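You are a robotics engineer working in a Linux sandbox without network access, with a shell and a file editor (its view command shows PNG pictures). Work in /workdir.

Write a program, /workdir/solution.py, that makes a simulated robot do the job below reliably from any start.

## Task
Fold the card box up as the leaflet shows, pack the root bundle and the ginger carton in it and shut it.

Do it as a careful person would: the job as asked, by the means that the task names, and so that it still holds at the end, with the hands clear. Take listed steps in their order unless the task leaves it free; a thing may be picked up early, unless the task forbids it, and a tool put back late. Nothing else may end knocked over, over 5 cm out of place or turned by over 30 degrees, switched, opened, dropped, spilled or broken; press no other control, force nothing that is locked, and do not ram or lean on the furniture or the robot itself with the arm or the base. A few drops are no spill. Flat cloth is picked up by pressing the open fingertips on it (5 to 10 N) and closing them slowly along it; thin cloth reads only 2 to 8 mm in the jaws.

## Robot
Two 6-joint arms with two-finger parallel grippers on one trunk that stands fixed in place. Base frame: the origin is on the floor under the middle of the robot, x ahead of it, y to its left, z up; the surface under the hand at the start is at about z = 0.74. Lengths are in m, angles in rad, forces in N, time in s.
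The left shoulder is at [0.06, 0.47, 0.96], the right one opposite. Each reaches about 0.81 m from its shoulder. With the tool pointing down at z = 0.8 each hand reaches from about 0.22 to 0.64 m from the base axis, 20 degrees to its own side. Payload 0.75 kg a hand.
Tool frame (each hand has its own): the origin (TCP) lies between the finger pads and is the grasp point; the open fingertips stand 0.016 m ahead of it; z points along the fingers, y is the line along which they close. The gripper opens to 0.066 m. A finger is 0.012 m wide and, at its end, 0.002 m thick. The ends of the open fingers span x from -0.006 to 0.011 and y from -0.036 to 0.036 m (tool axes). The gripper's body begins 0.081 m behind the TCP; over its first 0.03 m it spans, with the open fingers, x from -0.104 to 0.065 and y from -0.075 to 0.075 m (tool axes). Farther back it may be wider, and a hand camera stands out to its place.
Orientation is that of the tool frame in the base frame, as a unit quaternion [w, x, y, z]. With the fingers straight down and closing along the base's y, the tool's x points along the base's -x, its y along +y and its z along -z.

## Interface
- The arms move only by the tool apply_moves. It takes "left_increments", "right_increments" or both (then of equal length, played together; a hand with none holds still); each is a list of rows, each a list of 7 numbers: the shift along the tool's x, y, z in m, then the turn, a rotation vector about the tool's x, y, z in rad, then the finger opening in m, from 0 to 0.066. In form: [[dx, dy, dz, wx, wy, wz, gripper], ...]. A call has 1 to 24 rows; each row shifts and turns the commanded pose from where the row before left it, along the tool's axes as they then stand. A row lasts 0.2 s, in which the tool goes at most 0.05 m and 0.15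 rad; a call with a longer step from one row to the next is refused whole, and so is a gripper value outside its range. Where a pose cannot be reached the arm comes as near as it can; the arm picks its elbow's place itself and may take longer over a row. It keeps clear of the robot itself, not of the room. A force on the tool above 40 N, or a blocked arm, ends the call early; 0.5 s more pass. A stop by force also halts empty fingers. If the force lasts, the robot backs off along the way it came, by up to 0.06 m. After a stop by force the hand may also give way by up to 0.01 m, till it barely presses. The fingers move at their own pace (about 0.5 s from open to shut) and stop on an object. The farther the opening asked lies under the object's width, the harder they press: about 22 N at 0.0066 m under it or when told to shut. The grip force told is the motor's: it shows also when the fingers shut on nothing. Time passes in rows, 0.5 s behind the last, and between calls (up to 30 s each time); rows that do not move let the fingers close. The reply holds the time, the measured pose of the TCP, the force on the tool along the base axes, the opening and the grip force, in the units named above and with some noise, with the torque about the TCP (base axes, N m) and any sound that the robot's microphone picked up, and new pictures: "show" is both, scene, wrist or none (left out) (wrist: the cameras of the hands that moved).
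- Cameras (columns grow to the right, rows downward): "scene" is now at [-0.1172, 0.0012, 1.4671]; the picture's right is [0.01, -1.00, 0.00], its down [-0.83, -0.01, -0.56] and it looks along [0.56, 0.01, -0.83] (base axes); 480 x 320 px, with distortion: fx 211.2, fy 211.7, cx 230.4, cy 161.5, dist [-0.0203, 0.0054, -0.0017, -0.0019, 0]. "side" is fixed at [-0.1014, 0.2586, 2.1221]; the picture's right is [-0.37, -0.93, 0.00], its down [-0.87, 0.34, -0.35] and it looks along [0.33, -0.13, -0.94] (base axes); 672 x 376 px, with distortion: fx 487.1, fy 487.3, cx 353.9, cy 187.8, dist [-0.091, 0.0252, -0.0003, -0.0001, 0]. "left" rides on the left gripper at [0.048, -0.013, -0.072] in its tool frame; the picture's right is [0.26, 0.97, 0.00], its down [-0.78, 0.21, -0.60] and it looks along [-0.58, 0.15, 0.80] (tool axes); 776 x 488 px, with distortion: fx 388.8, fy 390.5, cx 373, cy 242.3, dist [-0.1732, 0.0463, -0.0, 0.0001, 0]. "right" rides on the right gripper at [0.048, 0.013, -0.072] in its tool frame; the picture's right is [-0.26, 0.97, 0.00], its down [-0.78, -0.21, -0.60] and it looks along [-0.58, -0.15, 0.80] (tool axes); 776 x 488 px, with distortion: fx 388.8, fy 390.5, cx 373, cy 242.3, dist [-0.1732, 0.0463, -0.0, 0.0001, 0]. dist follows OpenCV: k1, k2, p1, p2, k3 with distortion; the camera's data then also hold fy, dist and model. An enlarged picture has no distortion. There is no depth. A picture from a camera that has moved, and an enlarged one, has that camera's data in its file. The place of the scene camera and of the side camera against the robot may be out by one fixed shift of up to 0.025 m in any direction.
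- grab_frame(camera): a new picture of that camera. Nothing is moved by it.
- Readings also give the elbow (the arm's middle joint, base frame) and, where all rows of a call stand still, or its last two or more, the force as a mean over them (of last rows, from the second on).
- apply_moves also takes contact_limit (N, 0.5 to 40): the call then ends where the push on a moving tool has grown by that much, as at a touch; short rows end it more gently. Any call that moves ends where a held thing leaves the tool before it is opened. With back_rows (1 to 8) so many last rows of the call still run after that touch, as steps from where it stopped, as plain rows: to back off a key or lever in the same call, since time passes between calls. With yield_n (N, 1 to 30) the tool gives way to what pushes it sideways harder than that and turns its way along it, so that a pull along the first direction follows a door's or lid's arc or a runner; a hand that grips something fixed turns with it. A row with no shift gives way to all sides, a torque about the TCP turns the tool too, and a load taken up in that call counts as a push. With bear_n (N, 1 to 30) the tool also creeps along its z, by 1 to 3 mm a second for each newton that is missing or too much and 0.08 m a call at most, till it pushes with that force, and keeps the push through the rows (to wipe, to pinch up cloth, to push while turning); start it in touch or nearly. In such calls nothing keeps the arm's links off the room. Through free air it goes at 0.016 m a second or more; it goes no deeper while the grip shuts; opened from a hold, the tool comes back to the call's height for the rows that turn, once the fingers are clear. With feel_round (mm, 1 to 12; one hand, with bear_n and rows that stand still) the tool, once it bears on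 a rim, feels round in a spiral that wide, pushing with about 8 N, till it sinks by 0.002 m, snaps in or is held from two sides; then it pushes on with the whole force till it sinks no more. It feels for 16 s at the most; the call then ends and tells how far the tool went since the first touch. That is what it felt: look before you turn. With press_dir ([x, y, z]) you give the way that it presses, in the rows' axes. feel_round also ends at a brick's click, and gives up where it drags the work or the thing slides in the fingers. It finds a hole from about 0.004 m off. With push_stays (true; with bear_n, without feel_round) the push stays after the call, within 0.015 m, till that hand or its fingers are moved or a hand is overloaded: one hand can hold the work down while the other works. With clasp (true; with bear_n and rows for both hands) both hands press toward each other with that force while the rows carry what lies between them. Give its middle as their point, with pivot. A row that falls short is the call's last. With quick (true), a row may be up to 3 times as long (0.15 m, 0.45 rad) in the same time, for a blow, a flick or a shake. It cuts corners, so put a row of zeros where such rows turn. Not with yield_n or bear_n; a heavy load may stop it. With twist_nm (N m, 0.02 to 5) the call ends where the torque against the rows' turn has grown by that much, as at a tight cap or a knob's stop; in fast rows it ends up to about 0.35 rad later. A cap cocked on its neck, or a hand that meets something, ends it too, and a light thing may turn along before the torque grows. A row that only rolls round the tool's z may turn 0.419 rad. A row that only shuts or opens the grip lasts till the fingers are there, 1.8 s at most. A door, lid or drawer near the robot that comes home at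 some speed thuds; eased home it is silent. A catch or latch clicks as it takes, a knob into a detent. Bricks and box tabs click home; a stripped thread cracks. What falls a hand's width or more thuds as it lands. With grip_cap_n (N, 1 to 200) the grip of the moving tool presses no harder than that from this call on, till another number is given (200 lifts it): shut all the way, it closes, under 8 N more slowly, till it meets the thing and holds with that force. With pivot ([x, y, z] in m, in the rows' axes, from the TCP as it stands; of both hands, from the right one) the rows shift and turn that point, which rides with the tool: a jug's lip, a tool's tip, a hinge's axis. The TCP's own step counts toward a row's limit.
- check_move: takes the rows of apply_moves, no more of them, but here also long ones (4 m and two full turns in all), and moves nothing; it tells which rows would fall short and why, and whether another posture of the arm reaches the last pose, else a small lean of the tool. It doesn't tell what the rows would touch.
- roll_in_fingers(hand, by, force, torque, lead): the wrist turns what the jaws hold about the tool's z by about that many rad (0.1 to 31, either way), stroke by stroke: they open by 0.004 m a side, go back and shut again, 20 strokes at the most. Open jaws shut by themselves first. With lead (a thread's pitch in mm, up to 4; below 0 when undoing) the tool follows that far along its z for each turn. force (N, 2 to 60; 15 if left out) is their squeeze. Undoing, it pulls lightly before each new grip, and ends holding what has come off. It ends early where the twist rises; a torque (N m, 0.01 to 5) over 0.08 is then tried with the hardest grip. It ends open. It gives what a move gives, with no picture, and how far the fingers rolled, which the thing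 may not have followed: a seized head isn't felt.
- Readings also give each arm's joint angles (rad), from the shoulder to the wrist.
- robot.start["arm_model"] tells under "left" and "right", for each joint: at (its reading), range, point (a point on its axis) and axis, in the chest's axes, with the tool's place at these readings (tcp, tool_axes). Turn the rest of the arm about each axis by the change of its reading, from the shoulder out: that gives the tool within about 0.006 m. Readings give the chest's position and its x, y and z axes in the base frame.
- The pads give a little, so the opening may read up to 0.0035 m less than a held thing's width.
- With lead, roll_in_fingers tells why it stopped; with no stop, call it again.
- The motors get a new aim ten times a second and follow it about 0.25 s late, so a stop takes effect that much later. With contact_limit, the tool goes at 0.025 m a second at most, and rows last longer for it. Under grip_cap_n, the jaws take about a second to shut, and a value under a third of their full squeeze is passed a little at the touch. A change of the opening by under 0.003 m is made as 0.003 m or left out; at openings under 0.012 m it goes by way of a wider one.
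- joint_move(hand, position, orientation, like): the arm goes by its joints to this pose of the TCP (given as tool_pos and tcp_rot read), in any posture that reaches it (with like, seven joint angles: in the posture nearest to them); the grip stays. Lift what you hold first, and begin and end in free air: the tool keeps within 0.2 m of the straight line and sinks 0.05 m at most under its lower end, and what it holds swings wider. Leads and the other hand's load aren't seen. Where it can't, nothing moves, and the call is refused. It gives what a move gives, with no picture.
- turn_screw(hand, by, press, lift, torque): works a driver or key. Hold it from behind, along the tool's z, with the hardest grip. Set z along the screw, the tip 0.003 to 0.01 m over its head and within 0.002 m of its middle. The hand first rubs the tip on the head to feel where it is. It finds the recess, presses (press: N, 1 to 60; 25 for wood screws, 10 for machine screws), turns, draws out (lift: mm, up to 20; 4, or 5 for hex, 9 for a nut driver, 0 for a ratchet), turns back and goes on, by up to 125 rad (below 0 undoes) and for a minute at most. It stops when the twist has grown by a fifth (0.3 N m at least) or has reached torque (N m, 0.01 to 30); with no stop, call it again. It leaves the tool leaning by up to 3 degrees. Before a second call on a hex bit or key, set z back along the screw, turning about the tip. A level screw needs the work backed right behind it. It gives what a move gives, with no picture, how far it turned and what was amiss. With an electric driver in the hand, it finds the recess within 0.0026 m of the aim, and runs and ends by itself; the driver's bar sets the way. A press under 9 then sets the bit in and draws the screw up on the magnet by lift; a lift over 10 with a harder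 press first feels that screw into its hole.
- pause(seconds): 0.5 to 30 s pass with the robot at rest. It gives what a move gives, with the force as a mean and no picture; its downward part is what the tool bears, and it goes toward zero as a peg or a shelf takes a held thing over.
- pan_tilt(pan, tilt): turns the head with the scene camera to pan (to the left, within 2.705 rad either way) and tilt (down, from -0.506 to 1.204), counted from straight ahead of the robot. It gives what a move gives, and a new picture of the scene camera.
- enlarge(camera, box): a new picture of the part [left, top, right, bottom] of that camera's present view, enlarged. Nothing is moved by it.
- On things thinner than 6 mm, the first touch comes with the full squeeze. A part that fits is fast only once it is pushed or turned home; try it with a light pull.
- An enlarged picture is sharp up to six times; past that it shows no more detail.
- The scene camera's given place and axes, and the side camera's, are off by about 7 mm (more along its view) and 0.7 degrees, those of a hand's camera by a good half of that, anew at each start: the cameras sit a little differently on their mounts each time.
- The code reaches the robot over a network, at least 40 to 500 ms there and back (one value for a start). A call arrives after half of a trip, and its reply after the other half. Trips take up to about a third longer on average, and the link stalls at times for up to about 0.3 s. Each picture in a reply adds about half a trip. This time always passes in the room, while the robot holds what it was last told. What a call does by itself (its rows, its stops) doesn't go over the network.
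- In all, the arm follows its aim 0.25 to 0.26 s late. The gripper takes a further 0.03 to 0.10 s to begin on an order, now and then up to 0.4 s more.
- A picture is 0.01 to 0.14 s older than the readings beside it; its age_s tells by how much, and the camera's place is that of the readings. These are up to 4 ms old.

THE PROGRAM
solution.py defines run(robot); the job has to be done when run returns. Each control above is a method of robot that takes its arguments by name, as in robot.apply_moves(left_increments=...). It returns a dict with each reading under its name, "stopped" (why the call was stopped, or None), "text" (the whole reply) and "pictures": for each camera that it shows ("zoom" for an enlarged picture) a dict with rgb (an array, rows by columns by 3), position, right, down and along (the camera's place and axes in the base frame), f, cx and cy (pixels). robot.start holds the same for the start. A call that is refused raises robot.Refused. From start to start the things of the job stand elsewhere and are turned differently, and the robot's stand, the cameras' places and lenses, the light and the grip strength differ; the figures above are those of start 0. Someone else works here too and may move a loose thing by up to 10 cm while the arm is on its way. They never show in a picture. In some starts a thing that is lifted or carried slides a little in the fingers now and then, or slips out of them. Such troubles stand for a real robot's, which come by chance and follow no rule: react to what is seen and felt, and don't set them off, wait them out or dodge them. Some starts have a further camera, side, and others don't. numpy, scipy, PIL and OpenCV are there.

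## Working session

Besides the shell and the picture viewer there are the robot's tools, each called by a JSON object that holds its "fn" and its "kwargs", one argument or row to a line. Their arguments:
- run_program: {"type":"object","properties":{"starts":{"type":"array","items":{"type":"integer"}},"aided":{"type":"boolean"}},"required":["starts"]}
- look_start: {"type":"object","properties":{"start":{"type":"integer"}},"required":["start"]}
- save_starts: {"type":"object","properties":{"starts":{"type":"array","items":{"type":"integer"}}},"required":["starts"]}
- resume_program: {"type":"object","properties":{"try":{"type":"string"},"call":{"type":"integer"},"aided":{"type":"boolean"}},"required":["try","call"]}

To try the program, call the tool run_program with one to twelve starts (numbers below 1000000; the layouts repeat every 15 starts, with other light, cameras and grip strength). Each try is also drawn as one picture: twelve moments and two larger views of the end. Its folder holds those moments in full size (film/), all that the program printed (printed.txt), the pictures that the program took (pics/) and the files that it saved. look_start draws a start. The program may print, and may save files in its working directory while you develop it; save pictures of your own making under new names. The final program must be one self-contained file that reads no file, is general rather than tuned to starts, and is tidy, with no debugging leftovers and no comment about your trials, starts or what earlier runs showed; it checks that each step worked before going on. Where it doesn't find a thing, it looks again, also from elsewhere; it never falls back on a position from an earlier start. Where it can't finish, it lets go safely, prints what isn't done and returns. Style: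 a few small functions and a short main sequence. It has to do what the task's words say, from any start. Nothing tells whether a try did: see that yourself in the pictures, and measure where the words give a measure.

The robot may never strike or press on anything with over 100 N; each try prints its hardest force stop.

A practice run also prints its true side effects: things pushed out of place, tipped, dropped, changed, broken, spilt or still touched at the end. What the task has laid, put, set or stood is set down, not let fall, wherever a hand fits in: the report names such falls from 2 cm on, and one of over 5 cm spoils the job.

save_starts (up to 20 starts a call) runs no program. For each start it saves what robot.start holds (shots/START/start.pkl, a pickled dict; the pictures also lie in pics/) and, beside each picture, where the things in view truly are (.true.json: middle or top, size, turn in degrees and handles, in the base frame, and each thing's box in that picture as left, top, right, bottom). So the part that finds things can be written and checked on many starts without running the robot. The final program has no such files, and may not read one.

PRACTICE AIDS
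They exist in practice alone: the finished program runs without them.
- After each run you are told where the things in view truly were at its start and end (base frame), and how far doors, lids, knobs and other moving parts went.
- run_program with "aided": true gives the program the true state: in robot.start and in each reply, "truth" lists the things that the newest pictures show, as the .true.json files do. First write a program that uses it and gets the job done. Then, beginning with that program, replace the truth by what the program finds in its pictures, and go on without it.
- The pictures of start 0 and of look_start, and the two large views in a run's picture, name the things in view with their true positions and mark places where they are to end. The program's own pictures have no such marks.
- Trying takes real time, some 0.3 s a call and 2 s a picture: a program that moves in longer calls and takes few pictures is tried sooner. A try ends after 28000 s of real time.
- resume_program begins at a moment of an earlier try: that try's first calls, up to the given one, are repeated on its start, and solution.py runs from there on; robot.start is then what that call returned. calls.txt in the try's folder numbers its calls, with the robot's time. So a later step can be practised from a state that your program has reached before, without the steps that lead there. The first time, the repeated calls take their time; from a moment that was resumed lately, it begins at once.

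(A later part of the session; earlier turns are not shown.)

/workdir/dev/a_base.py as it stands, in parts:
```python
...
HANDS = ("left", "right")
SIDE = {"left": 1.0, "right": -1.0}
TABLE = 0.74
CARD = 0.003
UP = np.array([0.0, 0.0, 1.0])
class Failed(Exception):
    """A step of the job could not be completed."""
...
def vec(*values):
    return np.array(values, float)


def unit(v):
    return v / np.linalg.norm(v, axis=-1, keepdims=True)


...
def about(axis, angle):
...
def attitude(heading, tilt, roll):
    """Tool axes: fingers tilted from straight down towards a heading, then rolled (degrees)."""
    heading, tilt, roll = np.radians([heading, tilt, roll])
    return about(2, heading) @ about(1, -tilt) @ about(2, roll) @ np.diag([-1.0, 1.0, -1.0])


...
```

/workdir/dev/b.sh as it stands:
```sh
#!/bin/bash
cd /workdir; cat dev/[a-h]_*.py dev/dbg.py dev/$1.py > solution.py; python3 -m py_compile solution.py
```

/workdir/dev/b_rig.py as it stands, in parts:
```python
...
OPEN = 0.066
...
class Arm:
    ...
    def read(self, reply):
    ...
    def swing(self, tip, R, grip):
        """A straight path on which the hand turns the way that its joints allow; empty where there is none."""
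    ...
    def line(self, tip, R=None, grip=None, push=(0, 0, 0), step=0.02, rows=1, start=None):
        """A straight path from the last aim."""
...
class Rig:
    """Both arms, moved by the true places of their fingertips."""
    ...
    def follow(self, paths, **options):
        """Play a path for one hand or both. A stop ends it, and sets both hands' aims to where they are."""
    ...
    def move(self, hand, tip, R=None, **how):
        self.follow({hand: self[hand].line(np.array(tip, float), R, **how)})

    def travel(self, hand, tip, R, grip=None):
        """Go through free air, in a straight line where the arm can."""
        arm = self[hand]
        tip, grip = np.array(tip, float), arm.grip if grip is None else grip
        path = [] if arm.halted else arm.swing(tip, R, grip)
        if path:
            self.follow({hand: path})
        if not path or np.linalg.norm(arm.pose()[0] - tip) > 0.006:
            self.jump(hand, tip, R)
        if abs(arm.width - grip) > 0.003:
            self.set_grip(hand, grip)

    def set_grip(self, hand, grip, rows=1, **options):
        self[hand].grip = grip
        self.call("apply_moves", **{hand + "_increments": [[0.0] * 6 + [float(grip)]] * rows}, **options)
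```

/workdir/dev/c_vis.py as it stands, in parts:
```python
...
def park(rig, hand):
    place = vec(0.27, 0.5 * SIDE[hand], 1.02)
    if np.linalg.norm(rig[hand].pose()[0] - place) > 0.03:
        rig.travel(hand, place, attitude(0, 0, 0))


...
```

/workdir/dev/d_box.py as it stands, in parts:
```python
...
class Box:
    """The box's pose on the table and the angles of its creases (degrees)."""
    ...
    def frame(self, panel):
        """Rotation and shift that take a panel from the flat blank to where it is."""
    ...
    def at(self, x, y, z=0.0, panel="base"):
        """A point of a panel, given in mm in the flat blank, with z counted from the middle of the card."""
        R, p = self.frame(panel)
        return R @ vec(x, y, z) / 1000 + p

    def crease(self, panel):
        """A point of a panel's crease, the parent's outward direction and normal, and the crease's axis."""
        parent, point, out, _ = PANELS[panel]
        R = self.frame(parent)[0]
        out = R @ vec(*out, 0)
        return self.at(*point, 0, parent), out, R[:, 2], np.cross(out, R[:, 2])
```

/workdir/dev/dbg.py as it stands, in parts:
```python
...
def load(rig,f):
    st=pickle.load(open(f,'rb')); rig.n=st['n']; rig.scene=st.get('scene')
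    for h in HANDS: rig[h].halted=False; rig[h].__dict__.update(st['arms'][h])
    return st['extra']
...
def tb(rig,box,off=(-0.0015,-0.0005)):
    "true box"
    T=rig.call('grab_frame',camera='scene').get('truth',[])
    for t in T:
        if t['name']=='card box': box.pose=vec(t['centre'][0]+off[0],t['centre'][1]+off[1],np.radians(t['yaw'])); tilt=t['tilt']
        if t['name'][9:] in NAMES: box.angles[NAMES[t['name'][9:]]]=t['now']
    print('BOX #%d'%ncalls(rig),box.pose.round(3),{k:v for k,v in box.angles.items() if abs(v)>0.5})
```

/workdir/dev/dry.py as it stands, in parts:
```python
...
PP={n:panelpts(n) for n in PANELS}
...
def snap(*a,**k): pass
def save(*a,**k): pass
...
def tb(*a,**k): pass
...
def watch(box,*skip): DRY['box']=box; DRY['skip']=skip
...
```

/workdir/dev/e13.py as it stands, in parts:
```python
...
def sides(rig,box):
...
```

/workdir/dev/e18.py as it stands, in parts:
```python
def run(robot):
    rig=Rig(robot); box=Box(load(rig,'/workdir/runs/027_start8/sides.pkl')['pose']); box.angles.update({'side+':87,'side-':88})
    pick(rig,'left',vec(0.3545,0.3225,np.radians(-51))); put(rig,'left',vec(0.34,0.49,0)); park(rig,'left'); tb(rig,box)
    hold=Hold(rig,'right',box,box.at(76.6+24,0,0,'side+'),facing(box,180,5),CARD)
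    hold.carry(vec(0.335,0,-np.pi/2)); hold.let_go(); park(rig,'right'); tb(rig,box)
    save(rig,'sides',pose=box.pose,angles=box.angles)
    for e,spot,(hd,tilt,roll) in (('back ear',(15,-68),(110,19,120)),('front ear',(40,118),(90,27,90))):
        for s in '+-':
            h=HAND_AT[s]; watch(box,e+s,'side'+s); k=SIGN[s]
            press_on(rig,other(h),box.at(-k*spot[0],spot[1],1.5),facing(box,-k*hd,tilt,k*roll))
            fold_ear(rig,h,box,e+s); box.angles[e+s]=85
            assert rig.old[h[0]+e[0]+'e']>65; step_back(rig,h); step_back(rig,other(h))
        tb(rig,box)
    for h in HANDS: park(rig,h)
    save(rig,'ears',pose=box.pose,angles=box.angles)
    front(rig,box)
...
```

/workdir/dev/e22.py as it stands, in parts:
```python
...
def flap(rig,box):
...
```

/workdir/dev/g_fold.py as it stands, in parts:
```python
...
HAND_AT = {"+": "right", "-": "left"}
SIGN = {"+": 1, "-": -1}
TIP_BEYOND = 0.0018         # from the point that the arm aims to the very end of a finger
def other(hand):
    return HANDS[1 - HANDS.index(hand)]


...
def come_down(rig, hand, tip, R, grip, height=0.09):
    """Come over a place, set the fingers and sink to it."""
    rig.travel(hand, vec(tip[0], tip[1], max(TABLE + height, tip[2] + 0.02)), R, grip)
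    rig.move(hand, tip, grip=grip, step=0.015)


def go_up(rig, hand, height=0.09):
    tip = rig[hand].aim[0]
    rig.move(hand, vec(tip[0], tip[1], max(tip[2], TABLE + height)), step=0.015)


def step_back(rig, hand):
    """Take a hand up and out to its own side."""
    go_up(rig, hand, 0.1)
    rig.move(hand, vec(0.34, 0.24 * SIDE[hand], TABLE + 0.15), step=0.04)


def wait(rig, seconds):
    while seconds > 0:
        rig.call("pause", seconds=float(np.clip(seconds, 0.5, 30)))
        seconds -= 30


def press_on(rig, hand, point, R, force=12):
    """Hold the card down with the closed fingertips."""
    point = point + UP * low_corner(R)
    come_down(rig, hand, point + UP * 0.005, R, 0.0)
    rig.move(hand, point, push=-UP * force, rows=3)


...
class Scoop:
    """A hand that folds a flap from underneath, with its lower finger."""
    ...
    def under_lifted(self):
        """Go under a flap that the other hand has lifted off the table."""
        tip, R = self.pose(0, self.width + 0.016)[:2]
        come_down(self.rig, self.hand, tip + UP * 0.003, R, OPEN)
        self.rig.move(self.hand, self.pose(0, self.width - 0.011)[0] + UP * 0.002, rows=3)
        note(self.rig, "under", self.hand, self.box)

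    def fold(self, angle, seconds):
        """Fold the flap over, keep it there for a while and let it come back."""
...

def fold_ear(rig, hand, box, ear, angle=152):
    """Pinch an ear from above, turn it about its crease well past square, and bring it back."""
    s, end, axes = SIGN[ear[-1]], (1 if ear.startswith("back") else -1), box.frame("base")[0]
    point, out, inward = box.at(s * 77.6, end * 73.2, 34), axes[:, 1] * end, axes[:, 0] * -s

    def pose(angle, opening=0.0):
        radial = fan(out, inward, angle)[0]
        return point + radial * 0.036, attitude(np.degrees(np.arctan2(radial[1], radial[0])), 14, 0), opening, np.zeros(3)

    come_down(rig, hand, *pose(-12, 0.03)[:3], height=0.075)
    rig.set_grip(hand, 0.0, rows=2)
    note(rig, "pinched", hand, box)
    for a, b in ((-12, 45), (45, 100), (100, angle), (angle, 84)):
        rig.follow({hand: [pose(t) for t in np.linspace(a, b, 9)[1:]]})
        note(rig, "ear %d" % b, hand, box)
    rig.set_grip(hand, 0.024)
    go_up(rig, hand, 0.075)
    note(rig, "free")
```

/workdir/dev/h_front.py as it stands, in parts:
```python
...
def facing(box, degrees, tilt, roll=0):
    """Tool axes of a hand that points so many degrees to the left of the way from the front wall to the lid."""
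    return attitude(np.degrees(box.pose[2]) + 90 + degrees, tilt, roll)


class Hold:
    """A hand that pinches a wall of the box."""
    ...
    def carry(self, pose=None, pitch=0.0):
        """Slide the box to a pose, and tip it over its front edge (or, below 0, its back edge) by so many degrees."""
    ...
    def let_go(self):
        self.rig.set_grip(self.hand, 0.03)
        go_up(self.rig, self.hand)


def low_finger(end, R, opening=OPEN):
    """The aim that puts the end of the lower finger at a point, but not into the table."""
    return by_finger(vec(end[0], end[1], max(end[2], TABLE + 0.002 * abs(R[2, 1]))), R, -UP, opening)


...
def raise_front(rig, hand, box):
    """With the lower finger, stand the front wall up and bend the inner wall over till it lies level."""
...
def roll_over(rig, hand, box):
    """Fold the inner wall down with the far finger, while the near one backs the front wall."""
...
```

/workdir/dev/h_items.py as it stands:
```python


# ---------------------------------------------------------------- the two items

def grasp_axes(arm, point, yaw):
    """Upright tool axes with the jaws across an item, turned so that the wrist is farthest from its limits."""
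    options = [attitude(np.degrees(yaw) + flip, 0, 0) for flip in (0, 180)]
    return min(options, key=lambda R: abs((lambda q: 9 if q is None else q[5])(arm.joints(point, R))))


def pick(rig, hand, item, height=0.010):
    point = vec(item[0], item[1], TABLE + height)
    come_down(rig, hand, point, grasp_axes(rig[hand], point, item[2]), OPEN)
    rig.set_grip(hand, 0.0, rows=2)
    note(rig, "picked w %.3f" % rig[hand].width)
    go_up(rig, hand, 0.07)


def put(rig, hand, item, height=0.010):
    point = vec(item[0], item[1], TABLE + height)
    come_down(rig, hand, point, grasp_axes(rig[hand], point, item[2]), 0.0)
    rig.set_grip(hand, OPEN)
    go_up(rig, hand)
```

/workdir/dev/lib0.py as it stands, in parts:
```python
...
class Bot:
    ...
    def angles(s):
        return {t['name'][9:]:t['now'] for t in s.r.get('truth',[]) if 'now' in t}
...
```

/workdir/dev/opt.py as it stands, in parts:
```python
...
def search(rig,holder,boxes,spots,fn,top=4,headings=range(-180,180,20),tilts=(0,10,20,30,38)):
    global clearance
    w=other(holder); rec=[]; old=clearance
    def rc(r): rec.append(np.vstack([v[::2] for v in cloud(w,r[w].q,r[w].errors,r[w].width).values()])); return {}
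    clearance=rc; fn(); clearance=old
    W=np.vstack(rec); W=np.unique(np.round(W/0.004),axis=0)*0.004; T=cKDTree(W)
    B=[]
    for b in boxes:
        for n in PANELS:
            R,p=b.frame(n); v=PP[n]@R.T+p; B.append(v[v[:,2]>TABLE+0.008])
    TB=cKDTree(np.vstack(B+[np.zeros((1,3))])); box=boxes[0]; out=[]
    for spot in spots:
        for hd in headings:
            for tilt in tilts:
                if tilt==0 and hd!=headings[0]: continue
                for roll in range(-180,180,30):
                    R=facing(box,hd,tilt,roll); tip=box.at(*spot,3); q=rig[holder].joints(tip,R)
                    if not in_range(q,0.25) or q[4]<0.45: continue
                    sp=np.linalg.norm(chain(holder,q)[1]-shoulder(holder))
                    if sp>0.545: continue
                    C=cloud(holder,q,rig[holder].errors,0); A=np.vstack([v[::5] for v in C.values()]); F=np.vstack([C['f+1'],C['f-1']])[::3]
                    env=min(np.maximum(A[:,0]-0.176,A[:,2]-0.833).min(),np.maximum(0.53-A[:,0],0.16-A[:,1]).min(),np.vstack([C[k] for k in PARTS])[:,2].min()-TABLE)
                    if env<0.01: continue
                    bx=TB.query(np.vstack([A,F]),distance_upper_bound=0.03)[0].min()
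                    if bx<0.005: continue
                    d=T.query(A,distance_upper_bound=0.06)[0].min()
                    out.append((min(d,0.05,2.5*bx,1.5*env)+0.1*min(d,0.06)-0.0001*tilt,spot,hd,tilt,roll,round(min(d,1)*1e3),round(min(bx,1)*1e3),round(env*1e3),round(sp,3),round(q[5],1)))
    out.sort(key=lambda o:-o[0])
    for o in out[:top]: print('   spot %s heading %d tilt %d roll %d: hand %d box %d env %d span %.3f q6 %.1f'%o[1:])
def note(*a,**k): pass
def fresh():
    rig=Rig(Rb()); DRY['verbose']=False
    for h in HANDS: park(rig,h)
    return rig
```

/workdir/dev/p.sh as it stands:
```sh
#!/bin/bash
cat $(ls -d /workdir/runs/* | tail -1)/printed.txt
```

```bash
cd /workdir/dev; cat > h_lid.py <<'EOF'


# ---------------------------------------------------------------- the lid

def raise_back(rig, hand, box, seconds=15):
    """With the lower finger behind the lid, stand the back wall up and begin the lid's own crease."""
    def pose(t, force):
        back, lid = (np.interp(t, range(4), values) for values in ([3, 45, 89, 90], [0, 8, 10, 40]))
        bent, R = box.bent({"back": back, "lid": lid}), facing(box, 180, np.interp(t, [0, 2], [55, 52]), 90 * SIDE[hand])
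        return low_finger(bent.at(0, 254, -1.5, "lid"), R), R, OPEN, bent.frame("lid")[0][:, 2] * force

    for first in range(3):
        rig.follow({hand: [pose(t, 1.5) for t in first + np.linspace(0, 1, 9)[1:]]})
        note(rig, "back", hand, box)
    wait(rig, seconds)
    rig.follow({hand: [pose(t, 0) for t in np.linspace(3, 1, 13)[1:]]})
    rig.move(hand, rig[hand].aim[0] + box.frame("base")[0][:, 1] * 0.04)


def shut_lid(rig, box):
    """Each hand takes a corner of the lid, one finger behind the lid and one on the wing, and swings it home."""
    def pose(s, back, lid, wrap_round, force):
        k = SIGN[s]
        bent = box.bent({"back": back, "lid": lid})
        axes = bent.frame("lid")[0]
        behind = bent.at(k * 56, 225, -1.5, "lid")
        wing = bent.at(k * np.interp(wrap_round, [0, 0.5, 1], [99, 88, 70.5]), 225, np.interp(wrap_round, [0, 1], [13, 19]), "lid")
        jaws = unit(wing - behind) * -k
        R = np.stack([-axes[:, 1], jaws, np.cross(-axes[:, 1], jaws)], 1)
        R = R if R[:, 2] @ axes[:, 0] * k < 0 else R @ about(0, np.pi)
        R = R @ about(2, np.pi * CLOSE_FLIP)
        push = axes[:, 2] * force - axes[:, 0] * k * 5 * max(2 * wrap_round - 1, 0)
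        return (behind + wing) / 2 - R[:, 2] * TIP_BEYOND, R, np.linalg.norm(wing - behind), push

    stages = [(45, 10, 0, 0), (76, 25, 0, 0.5), (82, 28, 1, 0.5), (90, 42, 1, 1), (90, 58, 1, 1.5), (90, 76, 1, 2)]
    signs = {hand_at(box, s): s for s in "+-"}
    for hand, s in signs.items():
        tip, R, grip, _ = pose(s, *stages[0])
        rig.travel(hand, tip + vec(0, 0.08 * SIDE[hand], 0.02), R, grip)
    rig.follow({hand: rig[hand].line(*pose(s, *stages[0])) for hand, s in signs.items()})
    for a, b in zip(stages, stages[1:]):
        rig.follow({hand: [pose(s, *stage) for stage in np.linspace(a, b, 9)[1:]] for hand, s in signs.items()})
        for hand in HANDS: note(rig, "shut", hand, box)
        snap(rig, box.at(0, 20, 60), 60)
    rig.follow({hand: rig[hand].line(rig[hand].aim[0] + vec(0, 0.05 * SIDE[hand], 0.04)) for hand in HANDS})
    note(rig, "off")


CLOSE_FLIP = 0


def hand_at(box, s):
    """The hand on whose side the box's + or - wall is."""
    return "left" if SIGN[s] * np.sin(box.pose[2]) > 0 else "right"
EOF
cat > /tmp/o2.py <<'EOF'
exec(open('/workdir/dev/opt.py').read().replace("tip=box.at(*spot,3)","tip=box.at(*spot)").replace("B.append(v[v[:,2]>TABLE+0.008])","B.append(v[(v[:,2]>TABLE+0.008)&(n!='side+')])"))
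rig=fresh(); box=Box(vec(0.36,0.09,np.pi)); box.angles.update({k+s:v for s in '+-' for k,v in (('side',90),('front ear',90),('back ear',77),('wing',57))}); box.angles.update(front=90,top=82,inner=98,flap=100)
def fn():
    sc=Scoop(rig,'right',box,'flap',0.0,180); sc.under_lifted(); raise_back(rig,'right',box)
search(rig,'left',[box.bent(dict(back=90,lid=l)) for l in (10,25,40)],[(76.6,y,50) for y in (-35,-20,0)],fn,headings=range(-20,100,20),top=8,tilts=(20,30,38))
for l in range(36,56,3):
    b=box.bent(dict(back=90,lid=l)); R,p=b.frame('wing+'); v=PP['wing+']@R.T+p
    R,p=b.frame('side+'); w=PP['side+']@R.T+p
    print(l,round(cKDTree(w).query(v)[0].min()*1000,1))
EOF
python3 /tmp/o2.py
```

```text
   spot (76.6, -35, 50) heading 0 tilt 38 roll -90: hand 48 box 14 env 25 span 0.308 q6 2.5
   spot (76.6, -35, 50) heading 0 tilt 38 roll 90: hand 49 box 13 env 35 span 0.308 q6 -0.6
   spot (76.6, -35, 50) heading 0 tilt 38 roll -180: hand 38 box 11 env 32 span 0.308 q6 0.9
   spot (76.6, -35, 50) heading 0 tilt 38 roll 120: hand 36 box 11 env 28 span 0.308 q6 -0.1
   spot (76.6, -35, 50) heading 0 tilt 38 roll 0: hand 28 box 14 env 32 span 0.308 q6 -2.2
   spot (76.6, -35, 50) heading 0 tilt 38 roll -30: hand 41 box 10 env 31 span 0.308 q6 -2.7
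   spot (76.6, -35, 50) heading 0 tilt 38 roll 150: hand 40 box 10 env 31 span 0.308 q6 0.4
   spot (76.6, -35, 50) heading 0 tilt 38 roll -150: hand 39 box 10 env 25 span 0.308 q6 1.5
36 3.7
39 3.1
42 2.5
45 1.8
48 1.2
51 0.6
54 0.4
```

```bash
cd /workdir/dev; sed -i 's/\[0, 8, 10, 40\]/[0, 8, 10, 36]/' h_lid.py; python3 - <<'EOF'
p='/workdir/dev/h_items.py'; s=open(p).read()
s=s.replace('''def put(rig, hand, item, height=0.010):
    point = vec(item[0], item[1], TABLE + height)
    come_down(rig, hand, point, grasp_axes(rig[hand], point, item[2]), 0.0)
    rig.set_grip(hand, OPEN)
    go_up(rig, hand)''','''def put(rig, hand, point, R):
    come_down(rig, hand, point + UP * 0.003, R, 0.0)
    rig.move(hand, point, push=-UP * 2, rows=2)
    note(rig, "down w %.3f" % rig[hand].width)
    rig.set_grip(hand, min(rig[hand].width + 0.007, OPEN))
    go_up(rig, hand)''')
open(p,'w').write(s)
p='/workdir/dev/b_rig.py'; s=open(p).read()
s=s.replace('''        if abs(arm.width - grip) > 0.003:
            self.set_grip(hand, grip)''','''        if changed and abs(arm.width - grip) > 0.003:
            self.set_grip(hand, grip)''').replace('''        path = [] if arm.halted else arm.swing(tip, R, grip)''','''        changed, path = grip != arm.grip, [] if arm.halted else arm.swing(tip, R, grip)''')
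open(p,'w').write(s)
EOF
cat > e23.py <<'EOF'
def run(robot):
    rig=Rig(robot); d=load(rig,'/workdir/runs/041_start8/flap.pkl'); box=Box(d['pose'],d['angles'])
    watch(box,'side+')
    hold=Hold(rig,'left',box,box.at(100.6,28,0,'side+'),facing(box,180,8),CARD)
    hold.carry(vec(0.36,0.09,np.pi)); tb(rig,box); hold.carry(pitch=4.5)
    Scoop(rig,'right',box,'flap',0.0,180).under_lifted()
    hold.carry(); hold.let_go()
    press_on(rig,'left',box.at(76.6,-30,48),facing(box,0,38,90)); note(rig,'held','left',box)
    raise_back(rig,'right',box); box.angles.update(back=52,lid=16)
    step_back(rig,'right'); step_back(rig,'left'); park(rig,'right'); tb(rig,box)
    hold=Hold(rig,'left',box,box.at(100.6,-10,0,'side+'),facing(box,0,0,180),CARD)
    hold.carry(vec(0.36,0,np.pi/2)); hold.let_go(); step_back(rig,'left'); tb(rig,box); watch(box)
    for h,item,x in (('left',vec(0.338,0.4875,0),31),('right',vec(0.3875,-0.4325,np.radians(77)),-30)):
        pick(rig,h,item); put(rig,h,box.at(x,2,11.5),facing(box,0,0,180)); park(rig,h)
    tb(rig,box); snap(rig,box.at(0,20,30),60)
    save(rig,'packed',pose=box.pose,angles=box.angles)
    watch(None); shut(rig,box)
def shut(rig,box):
    shut_lid(rig,box)
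    park(rig,'left'); tb(rig,box); snap(rig,box.at(0,20,30),60)
    press_on(rig,'right',box.bent(dict(back=90,lid=92)).at(0,240,-1.5,'lid'),facing(box,90,15,90),6); note(rig,'pressed','right',box)
    wait(rig,20); go_up(rig,'right'); park(rig,'right'); tb(rig,box); snap(rig,box.at(0,20,30),60)
    wait(rig,30); tb(rig,box)
EOF
python3 dry.py e23 2>&1 | cut -c1-200
```

```text
pinched
   move l carry<run: lf+1-back ear+=-1 lf-1-back ear+=-1
carried
carried
under
carried
held
back
back
back
pinched
carried
picked w 0.000
down w 0.000
picked w 0.000
down w 0.000
Traceback (most recent call last):
  File "/workdir/dev/dry.py", line 89, in <module>
    exec(open('/workdir/dev/%s.py'%sys.argv[1]).read()); run(Rb())
                                                         ~~~^^^^^^
  File "<string>", line 17, in run
  File "<string>", line 19, in shut
  File "/workdir/dev/h_lid.py", line 39, in shut_lid
    rig.travel(hand, tip + vec(0, 0.08 * SIDE[hand], 0.02), R, grip)
    ~~~~~~~~~~^^^^^^^^^^^^^^^^^^^^^^^^^^^^^^^^^^^^^^^^^^^^^^^^^^^^^^
  File "/workdir/dev/b_rig.py", line 173, in travel
    self.jump(hand, tip, R)
    ~~~~~~~~~^^^^^^^^^^^^^^
  File "/workdir/dev/dry.py", line 58, in _jump
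    if q is None: raise Failed('jump %s %s'%(hand,tip))
                  ^^^^^^^^^^^^^^^^^^^^^^^^^^^^^^^^^^^^^
Failed: jump left [0.1951 0.1581 0.8799]
```

```bash
cd /workdir/dev; python3 - <<'EOF'
p='/workdir/dev/h_lid.py'; s=open(p).read()
a=s.index('def shut_lid'); b=s.index('def hand_at')
s=s[:a]+'''def shut_lid(rig, box):
    """Take the lid between the fingertips of both hands, by its wings, and swing it down with the wings tucked in."""
    signs = {hand_at(box, s): s for s in "+-"}

    def pose(hand, back, lid, wing, force):
        s = signs[hand]
        bent, R = box.bent({"back": back, "lid": lid, "wing" + s: wing}), facing(box, 90 * SIGN[s], 60, 90 * SIDE[hand])
        point = bent.at(SIGN[s] * 95, 225, -1.5, "wing" + s)
        return point - R[:, 2] * TIP_BEYOND, R, 0.0, bent.frame("wing" + s)[0][:, 2] * force

    back, lid, wing = box.angles["back"], box.angles["lid"], min(box.angles["wing+"], box.angles["wing-"])
    stages = [(back, lid, wing - 15, 0), (back, lid, 102, 4), (80, 30, 102, 4), (90, 42, 102, 4), (90, 58, 102, 4), (90, 74, 98, 4)]
    for hand in HANDS:
        tip, R = pose(hand, *stages[0])[:2]
        rig.travel(hand, tip + vec(0, 0.04 * SIDE[hand], 0.01), R, 0.0)
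    rig.follow({hand: rig[hand].line(*pose(hand, *stages[0]), rows=4) for hand in HANDS})
    for a, b in zip(stages, stages[1:]):
        rig.follow({hand: [pose(hand, *stage) for stage in np.linspace(a, b, 9)[1:]] for hand in HANDS})
        for hand in HANDS: note(rig, "shut", hand, box)
        snap(rig, box.at(0, 40, 70), 60)
    rig.follow({hand: rig[hand].line(rig[hand].aim[0] + vec(0, 0.05 * SIDE[hand], 0.02), rows=4) for hand in HANDS})
    note(rig, "off")


'''+s[b:]
open(p,'w').write(s)
EOF
python3 dry.py e23 2>&1 | grep -v '^[a-z]' | cut -c1-200; ./b.sh e23
```

```text
   move l carry<run: lf+1-back ear+=-1 lf-1-back ear+=-1
Traceback (most recent call last):
  File "/workdir/dev/dry.py", line 89, in <module>
    exec(open('/workdir/dev/%s.py'%sys.argv[1]).read()); run(Rb())
                                                         ~~~^^^^^^
  File "<string>", line 17, in run
  File "<string>", line 21, in shut
  File "/workdir/dev/g_fold.py", line 56, in press_on
    come_down(rig, hand, point + UP * 0.005, R, 0.0)
    ~~~~~~~~~^^^^^^^^^^^^^^^^^^^^^^^^^^^^^^^^^^^^^^^
  File "/workdir/dev/g_fold.py", line 32, in come_down
    rig.travel(hand, vec(tip[0], tip[1], max(TABLE + height, tip[2] + 0.02)), R, grip)
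    ~~~~~~~~~~^^^^^^^^^^^^^^^^^^^^^^^^^^^^^^^^^^^^^^^^^^^^^^^^^^^^^^^^^^^^^^^^^^^^^^^^
  File "/workdir/dev/b_rig.py", line 173, in travel
    self.jump(hand, tip, R)
    ~~~~~~~~~^^^^^^^^^^^^^^
  File "/workdir/dev/dry.py", line 58, in _jump
    if q is None: raise Failed('jump %s %s'%(hand,tip))
                  ^^^^^^^^^^^^^^^^^^^^^^^^^^^^^^^^^^^^^
Failed: jump right [ 0.3986 -0.      0.83  ]
```

{"fn": "resume_program", "kwargs": {
  "try": "041_start8",
  "call": 382,
  "aided": true
}}

```text
start 8: the program crashed; ended at 920 s after 64 calls; force stops 0; side effects: none; picture: runs/042_start8/film.png
truly, at the start (base frame, m): card box middle [0.403, 0.006, 0.741], turned -164.0 degrees; root bundle middle [0.356, 0.323, 0.751], turned -51.0 degrees; card box inside top [0.403, 0.004, 0.743], turned -164.0 degrees; ginger carton middle [0.389, -0.432, 0.75], turned 77.0 degrees; card box right front ear middle [0.278, 0.077, 0.741], turned to -0.0 degrees (shut 90.0, open 0.0); card box right back ear middle [0.334, -0.118, 0.741], turned to 0.0 degrees (shut 90.0, open 0.0); card box right lid wing middle [0.371, -0.21, 0.741], turned to 0.0 degrees (shut 90.0, open 0.0); card box front wall middle [0.375, 0.103, 0.741], turned to -0.0 degrees (shut 90.0, open 0.0); card box wall top middle [0.367, 0.129, 0.741], turned to -0.0 degrees (shut 90.0, open 0.0); card box right side middle [0.306, -0.022, 0.741], turned to -0.0 degrees (shut 90.0, open 0.0); card box inner wall middle [0.36, 0.155, 0.741], turned to 0.0 degrees (shut 90.0, open 0.0); card box lid middle [0.457, -0.183, 0.741], turned to 0.0 degrees (shut 90.0, open 0.0); card box back wall middle [0.431, -0.091, 0.741], turned to -0.0 degrees (shut 90.0, open 0.0); card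 box lid flap middle [0.483, -0.27, 0.741], turned to 0.0 degrees (shut 90.0, open 0.0); card box left front ear middle [0.471, 0.132, 0.741], turned to -0.0 degrees (shut 90.0, open 0.0); card box left side middle [0.5, 0.034, 0.741], turned to -0.0 degrees (shut 90.0, open 0.0)
truly, at the end (base frame, m): card box middle [0.426, 0.017, 0.741], turned 128.0 degrees; root bundle middle [0.405, 0.041, 0.754], turned 37.0 degrees; card box inside top [0.425, 0.016, 0.743], turned 128.0 degrees; ginger carton middle [0.439, -0.011, 0.753], turned 37.0 degrees; card box right side middle [0.379, 0.078, 0.766], turned to 88.8 degrees (shut 90.0, open 0.0); card box right back ear middle [0.332, 0.008, 0.766], turned to 75.9 degrees (shut 90.0, open 0.0); card box right lid wing middle [0.223, -0.038, 0.772], turned to 57.0 degrees (shut 90.0, open 0.0); card box back wall middle [0.347, -0.045, 0.741], turned to -0.0 degrees (shut 90.0, open 0.0); card box wall top middle [0.484, 0.062, 0.79], turned to 81.1 degrees (shut 90.0, open 0.0); card box inner wall middle [0.481, 0.06, 0.767], turned to 97.9 degrees (shut 90.0, open 0.0); card box front wall middle [0.487, 0.064, 0.766], turned to 89.5 degrees (shut 90.0, open 0.0); card box lid middle [0.273, -0.103, 0.757], turned to 12.4 degrees (shut 90.0, open 0.0); card box left back ear middle [0.395, -0.072, 0.766], turned to 77.0 degrees (shut 90.0, open 0.0); card box lid flap middle [0.224, -0.141, 0.79], turned to 100.1 degrees (shut 90.0, open 0.0); card box left side middle [0.474, -0.044, 0.766], turned to 88.7 degrees (shut 90.0, open 0.0); card box left lid wing middle [0.323, -0.167, 0.773], turned to 57.9 degrees (shut 90.0, open 0.0)
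truly, parts that move: card box right front ear turns from 90 (shut) to 0 (open) degrees: -0 at the start, -0 to -0 on the way, -0 at the end; card box right back ear turns from 90 (shut) to 0 (open) degrees: 0 at the start, 0 to 76 on the way, 75.9 at the end; card box right lid wing turns from 90 (shut) to 0 (open) degrees: 0 at the start, 0 to 105.5 on the way, 57 at the end; card box front wall turns from 90 (shut) to 0 (open) degrees: -0 at the start, -0 to 89.5 on the way, 89.5 at the end; card box wall top turns from 90 (shut) to 0 (open) degrees: -0 at the start, -0 to 81.2 on the way, 81.1 at the end; card box right side turns from 90 (shut) to 0 (open) degrees: -0 at the start, -0 to 90 on the way, 88.8 at the end; card box inner wall turns from 90 (shut) to 0 (open) degrees: 0 at the start, 0 to 97.9 on the way, 97.9 at the end; card box lid turns from 90 (shut) to 0 (open) degrees: 0 at the start, -0.3 to 46.6 on the way, 12.4 at the end
': 81.2, 'inner': 97.9, 'lid': 12.9, 'flap': 100.5, 'side+': 88.9, 'front ear+': 89.6, 'back ear+': 76.0, 'wing+': 56.9, 'side-': 89.2, 'front ear-': 89.6, 'back ear-': 77.1, 'wing-': 57.9}
pinched #412 l err [-1.1  1.4  1.8] F [ 2. -4.  5.] w 1.9 
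carried #414 l err [ 1.4 -8.4  3.9] F [11.  8.  3.] w 10.9 bw=-2 rlw=59 lid=11
BOX #419 [0.42  0.016 2.234] {'front': 89.5, 'top': 81.2, 'inner': 97.9, 'back': -2.1, 'lid': 11.8, 'flap': 100.1, 'side+': 89.6, 'front ear+': 89.6, 'back ear+': 76.0, 'wing+': 57.1, 'side-': 89.2, 'front ear-': 89.6, 'back ear-': 77.1, 'wing-': 57.9}
picked w 0.048 #423  
down w 0.048 #427  bw=-0 lid=10 rlw=57
picked w 0.048 #433  lid=12
down w 0.048 #437  ls=89
BOX #441 [0.424 0.016 2.234] {'front': 89.5, 'top': 81.2, 'inner': 97.9, 'back': -2.1, 'lid': 11.8, 'flap': 100.1, 'side+': 89.6, 'front ear+': 89.6, 'back ear+': 76.0, 'wing+': 57.1, 'side-': 89.2, 'front ear-': 89.6, 'back ear-': 77.1, 'wing-': 57.9}
CHECKPOINT packed call 443
Traceback (most recent call last):
  File "solution.py", line 1137, in run
    watch(None); shut(rig,box)
                 ~~~~^^^^^^^^^
  File "solution.py", line 1139, in shut
    shut_lid(rig,box)
    ~~~~~~~~^^^^^^^^^
  File "solution.py", line 1042, in shut_lid
    rig.travel(hand, tip + vec(0, 0.04 * SIDE[hand], 0.01), R, 0.0)
    ~~~~~~~~~~^^^^^^^^^^^^^^^^^^^^^^^^^^^^^^^^^^^^^^^^^^^^^^^^^^^^^
  File "solution.py", line 289, in travel
    self.jump(hand, tip, R)
    ~~~~~~~~~^^^^^^^^^^^^^^
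  File "solution.py", line 256, in jump
    self.call("joint_move", hand=hand, position=p.tolist(), orientation=[w, x, y, z],
    ~~~~~~~~~^^^^^^^^^^^^^^^^^^^^^^^^^^^^^^^^^^^^^^^^^^^^^^^^^^^^^^^^^^^^^^^^^^^^^^^^
  File "solution.py", line 1062, in _counted
    r=_call(self,control,**a); self.n=ncalls(self)+1
  File "solution.py", line 241, in call
    self.reply = getattr(self.robot, control)(**arguments)
                 ~~~~~~~~~~~~~~~~~~~~~~~~~~~~^^^^^^^^^^^^^
Refused: it found no way there; nothing moved
```

```bash
cd /workdir; dev/p.sh | head -22 | cut -c1-220
```

```text
pinched #385 l err [0.3 0.1 0.1] F [-2.  3.  8.] w 1.9 rs=90 rbe=76 iw=98 wt=81 fw=90 lbe=77 ls=90 rlw=57 llw=58 lf=100
carried #386 l err [-0.4 -0.1  1.1] F [  8. -18.   4.] w 1.9 
BOX #387 [ 0.36   0.09  -3.142] {'front': 89.5, 'top': 81.1, 'inner': 97.9, 'back': 0.6, 'flap': 100.5, 'side+': 89.7, 'front ear+': 89.6, 'back ear+': 75.6, 'wing+': 57.0, 'side-': 89.7, 'front ear-': 89.6, 'back ear-':
carried #388 l err [ 0.6  0.7 -1. ] F [-9. 18. -4.] w 1.9 bw=-1
under #391 r err [ 0.2  0.6 -0. ] F [9. 6. 8.] w 66.0 
carried #392 l err [-0.1 -0.1  0.6] F [ 10. -19.   4.] w 1.9 lid=2 bw=2
held #397 l err [ 2.  -1.9 -2. ] F [ 5.  0. 14.] w 0.0 
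back #398 r err [0.9 0.1 0.1] F [  2.   3. -10.] w 66.0 rs=89 lid=47 bw=15
back #399 r err [ 3.   0.1 -3.6] F [11. 15.  1.] w 66.0 bw=0 lid=12
back #400 r err [ 4.4  1.2 -5.9] F [10. 18.  2.] w 66.0 
BOX #409 [0.36  0.094 3.142] {'front': 89.5, 'top': 81.2, 'inner': 97.9, 'lid': 12.9, 'flap': 100.5, 'side+': 88.9, 'front ear+': 89.6, 'back ear+': 76.0, 'wing+': 56.9, 'side-': 89.2, 'front ear-': 89.6, 'back ear-': 77
pinched #412 l err [-1.1  1.4  1.8] F [ 2. -4.  5.] w 1.9 
carried #414 l err [ 1.4 -8.4  3.9] F [11.  8.  3.] w 10.9 bw=-2 rlw=59 lid=11
BOX #419 [0.42  0.016 2.234] {'front': 89.5, 'top': 81.2, 'inner': 97.9, 'back': -2.1, 'lid': 11.8, 'flap': 100.1, 'side+': 89.6, 'front ear+': 89.6, 'back ear+': 76.0, 'wing+': 57.1, 'side-': 89.2, 'front ear-': 89.6, '
picked w 0.048 #423  
down w 0.048 #427  bw=-0 lid=10 rlw=57
picked w 0.048 #433  lid=12
down w 0.048 #437  ls=89
BOX #441 [0.424 0.016 2.234] {'front': 89.5, 'top': 81.2, 'inner': 97.9, 'back': -2.1, 'lid': 11.8, 'flap': 100.1, 'side+': 89.6, 'front ear+': 89.6, 'back ear+': 76.0, 'wing+': 57.1, 'side-': 89.2, 'front ear-': 89.6, '
CHECKPOINT packed call 443
Traceback (most recent call last):
```

```bash
cd /workdir/dev
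python3 - <<'EOF'
p='/workdir/dev/g_fold.py'; s=open(p).read()
a=s.index('def fold_ear')
t=s[a:].replace('def fold_ear(rig, hand, box, ear, angle=152):','def fold_ear(rig, hand, box, ear, seconds, angle=152):')
t=t.replace('''    come_down(rig, hand, *pose(-12, 0.03)[:3], height=0.075)''','''    start = box.angles[ear] if box.angles[ear] > 20 else -12
    come_down(rig, hand, *pose(start, 0.03)[:3], height=0.075)''')
t=t.replace('''    for a, b in ((-12, 45), (45, 100), (100, angle), (angle, 84)):
        rig.follow({hand: [pose(t) for t in np.linspace(a, b, 9)[1:]]})
        note(rig, "ear %d" % b, hand, box)
''','''    rig.follow({hand: [pose(t) for t in np.arange(start + 7, angle + 1, 7)] + [pose(angle)]})
    note(rig, "ear", hand, box)
    wait(rig, seconds)
    rig.follow({hand: [pose(t) for t in np.linspace(angle, 90, 9)[1:]]})
''')
open(p,'w').write(s[:a]+t)
p='/workdir/dev/b_rig.py'; s=open(p).read()
s=s.replace('''        self.reply = getattr(self.robot, control)(**arguments)
''','''        try:
            self.reply = getattr(self.robot, control)(**arguments)
        except self.robot.Refused as refusal:
            raise Failed(str(refusal)) from refusal
''')
open(p,'w').write(s)
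p='/workdir/dev/e23.py'; s=open(p).read()
s=s.replace('''    watch(box,'side+')
    hold=Hold(rig,'left',box,box.at(100.6,28''','''    watch(box,'back ear+','back ear-')
    press_on(rig,'right',box.at(0,215,1.5),facing(box,180,25,-90))
    for s,t in (('+',15),('-',10)):
        fold_ear(rig,'left',box,'back ear'+s,t); box.angles['back ear'+s]=90
    step_back(rig,'right'); tb(rig,box); save(rig,'ears',pose=box.pose,angles=box.angles)
    rest(rig,box)
def rest(rig,box):
    watch(box,'side+')
    hold=Hold(rig,'left',box,box.at(100.6,28''').replace("facing(box,90,15,90),6","facing(box,-90,25,-90),6").replace("park(rig,'right'); tb(rig,box)\n    hold","park(rig,'right'); tb(rig,box); assert box.angles['back']>35\n    save(rig,'raised',pose=box.pose,angles=box.angles)\n    hold")
open(p,'w').write(s)
EOF
python3 dry.py e23 2>&1 | grep -v '^[a-z]' | cut -c1-200; ./b.sh e23
```

```text
   move l fold_ear<run: lf+1-side+=1
   move l fold_ear<run: lf+1-side+=1
Traceback (most recent call last):
  File "/workdir/dev/dry.py", line 89, in <module>
    exec(open('/workdir/dev/%s.py'%sys.argv[1]).read()); run(Rb())
                                                         ~~~^^^^^^
  File "<string>", line 6, in run
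  File "/workdir/dev/g_fold.py", line 150, in fold_ear
    rig.follow({hand: [pose(t) for t in np.arange(start + 7, angle + 1, 7)] + [pose(angle)]})
    ~~~~~~~~~~^^^^^^^^^^^^^^^^^^^^^^^^^^^^^^^^^^^^^^^^^^^^^^^^^^^^^^^^^^^^^^^^^^^^^^^^^^^^^^^
  File "/workdir/dev/dry.py", line 67, in _follow
    if q is None: raise Failed('reach %s %s'%(h,tip))
                  ^^^^^^^^^^^^^^^^^^^^^^^^^^^^^^^^^^^
Failed: reach left [0.3989 0.1239 0.7755]
```

```bash
cd /workdir/dev; cat > e24.py <<'EOF'
def run(robot):
    rig=Rig(robot); box=Box(load(rig,'/workdir/runs/027_start8/sides.pkl')['pose']); box.angles.update({'side+':87,'side-':88})
    pick(rig,'left',vec(0.3545,0.3225,np.radians(-51))); put(rig,'left',vec(0.34,0.49,TABLE+0.01),attitude(0,0,0)); park(rig,'left'); tb(rig,box)
    hold=Hold(rig,'right',box,box.at(76.6+24,0,0,'side+'),facing(box,180,5),CARD)
    hold.carry(vec(0.335,0,-np.pi/2)); hold.let_go(); park(rig,'right'); tb(rig,box)
    for step in (ears,front,wings,flap,back,pack,shut):
        step(rig,box)
        for h in HANDS: park(rig,h)
        tb(rig,box); save(rig,step.__name__,pose=box.pose,angles=box.angles)
def ears(rig,box):
    for e,spot,(hd,tilt,roll),T in (('back ear',(15,-68),(110,19,120),(18,12)),('front ear',(40,118),(90,27,90),(3,3))):
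        for s,t in zip('+-',T):
            h=HAND_AT[s]; watch(box,e+s,'side'+s); k=SIGN[s]
            press_on(rig,other(h),box.at(-k*spot[0],spot[1],1.5),facing(box,-k*hd,tilt,k*roll))
            fold_ear(rig,h,box,e+s,t); box.angles[e+s]=88
            step_back(rig,h); step_back(rig,other(h))
def front(rig,box):
    watch(box,'side+')
    hold=Hold(rig,'right',box,box.at(76.6+24,0,0,'side+'),facing(box,180,13),CARD)
    hold.carry(vec(0.36,0.06,-np.pi)); hold.carry(pitch=-4)
    R=facing(box,0,48,90)
    come_down(rig,'left',low_finger(box.at(0,-192,-1.5),R,0.032)+UP*0.002,R,0.032)
    rig.move('left',low_finger(box.at(0,-168,-1.5),R,0.032)+UP*0.001); note(rig,'under','left',box)
    hold.carry(); hold.let_go(); watch(box,'inner','front')
    press_on(rig,'right',box.at(3,18,1.5),facing(box,155,23,-30))
    raise_front(rig,'left',box)
    go_up(rig,'right',0.08); park(rig,'right')
    roll_over(rig,'left',box); box.angles.update(front=90,top=82,inner=98)
def wings(rig,box):
    goal=vec(0.485,0,np.pi/2)
    for s,h in (('-','right'),('+','left')):
        o=other(h); k=SIGN[s]; t='+-'[s=='+']; watch(box,'side'+t,'wing'+s)
        hold=Hold(rig,o,box,box.at(-k*100.6,30,0,'side'+t),facing(box,180,12),CARD)
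        if goal is not None: hold.carry(goal); goal=None
        hold.carry(pitch=5)
        sc=Scoop(rig,h,box,'wing'+s,0.0403,90*k); sc.under_lifted()
        hold.carry(); hold.let_go()
        press_on(rig,o,box.at(0,205,1.5),facing(box,-90*k,27,90*SIDE[o])); note(rig,'held',o,box)
        sc.fold(112,2); box.angles['wing'+s]=57
        step_back(rig,h); step_back(rig,o)
def flap(rig,box):
    watch(box,'side+','flap')
    hold=Hold(rig,'left',box,box.at(100.6,30,0,'side+'),facing(box,180,12),CARD)
    hold.carry(vec(0.35,0.17,np.pi)); hold.carry(pitch=5)
    sc=Scoop(rig,'right',box,'flap',0.0397,180); sc.under_lifted()
    hold.carry(); hold.let_go()
    press_on(rig,'left',box.at(0,160,1.5),facing(box,0,20,120)); note(rig,'held','left',box)
    sc.fold(150,20); box.angles['flap']=95
    step_back(rig,'right'); step_back(rig,'left')
def back(rig,box):
    watch(box,'side+')
    hold=Hold(rig,'left',box,box.at(100.6,28,0,'side+'),facing(box,180,8),CARD)
    hold.carry(vec(0.36,0.09,np.pi)); hold.carry(pitch=4.5)
    Scoop(rig,'right',box,'flap',0.0,180).under_lifted()
    hold.carry(); hold.let_go()
    press_on(rig,'left',box.at(76.6,-30,48),facing(box,0,38,90)); note(rig,'held','left',box)
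    raise_back(rig,'right',box); box.angles.update(back=52,lid=16)
    step_back(rig,'right'); step_back(rig,'left')
def pack(rig,box):
    assert box.angles['back']>35
    hold=Hold(rig,'left',box,box.at(100.6,-10,0,'side+'),facing(box,0,0,180),CARD)
    hold.carry(vec(0.36,0,np.pi/2)); hold.let_go(); step_back(rig,'left'); watch(box)
    for h,item,x in (('left',vec(0.338,0.4875,0),31),('right',vec(0.3875,-0.4325,np.radians(77)),-30)):
        pick(rig,h,item); put(rig,h,box.at(x,2,11.5),facing(box,0,0,180)); park(rig,h)
    snap(rig,box.at(0,20,30),60)
def shut(rig,box):
    watch(None); shut_lid(rig,box)
    park(rig,'left'); snap(rig,box.at(0,20,30),60)
    press_on(rig,'right',box.bent(dict(back=90,lid=92)).at(0,240,-1.5,'lid'),facing(box,-90,25,-90),6); note(rig,'pressed','right',box)
    wait(rig,20); go_up(rig,'right'); park(rig,'right'); note(rig,'free'); snap(rig,box.at(0,20,30),60)
    wait(rig,30)
EOF
sed -i "s/print('BOX #%d'%ncalls(rig),box.pose.round(3),{k:v for k,v in box.angles.items() if abs(v)>0.5})/print('BOX #%d'%ncalls(rig),box.pose.round(3),' '.join('%s=%.0f'%(k.replace('front ','f').replace('back ','b'),v) for k,v in box.angles.items() if abs(v)>0.5))/" dbg.py
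python3 dry.py e24 2>&1 | grep -v '^[a-z]' | cut -c1-200; ./b.sh e24
```

```text
   move r fold_ear<ears: Lbrk-Rbrk=17
   move r fold_ear<ears: Lbrk-Rbrk=17
   move l travel<come_down: lbrk-leaf=6
   move l fold_ear<ears: Lbrk-Rbrk=17
   move l fold_ear<ears: Lbrk-Rbrk=17
   move l travel<come_down: lbrk-leaf=9
   move l move<step_back: lbrk-leaf=-13
   move l move<roll_over: lf+1-front ear+=1 lf+1-front ear-=0
   move l move<roll_over: lf+1-front ear+=1 lf+1-front ear-=0
   move l move<roll_over: lf+1-front ear+=1 lf+1-front ear-=0
   move l move<roll_over: lf+1-front ear+=1 lf+1-front ear-=0
   move l carry<wings: lf+1-side-=-1 lf-1-side-=-1
   move r fold<wings: Lrail-Rf+1=11
   move r fold<wings: Lrail-Rf+1=13
   move l fold<wings: Lf-1-Rrail=11
   move l fold<wings: Lf-1-Rrail=13
   move l travel<come_down: lbrk-leaf=2
   move l carry<flap: lf-1-back ear+=1
   move l carry<back: lf+1-back ear+=-0 lf-1-back ear+=-1
   move r move<under_lifted: rf-1-flap=-1
   move l carry<back: rf-1-flap=-1
   move l move<go_up: rf-1-flap=-1
   move l travel<come_down: rf-1-flap=-1
   move l move<come_down: rf-1-flap=-1
   move l move<press_on: rf-1-flap=-1
   move r raise_back<back: rf-1-flap=-1
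```

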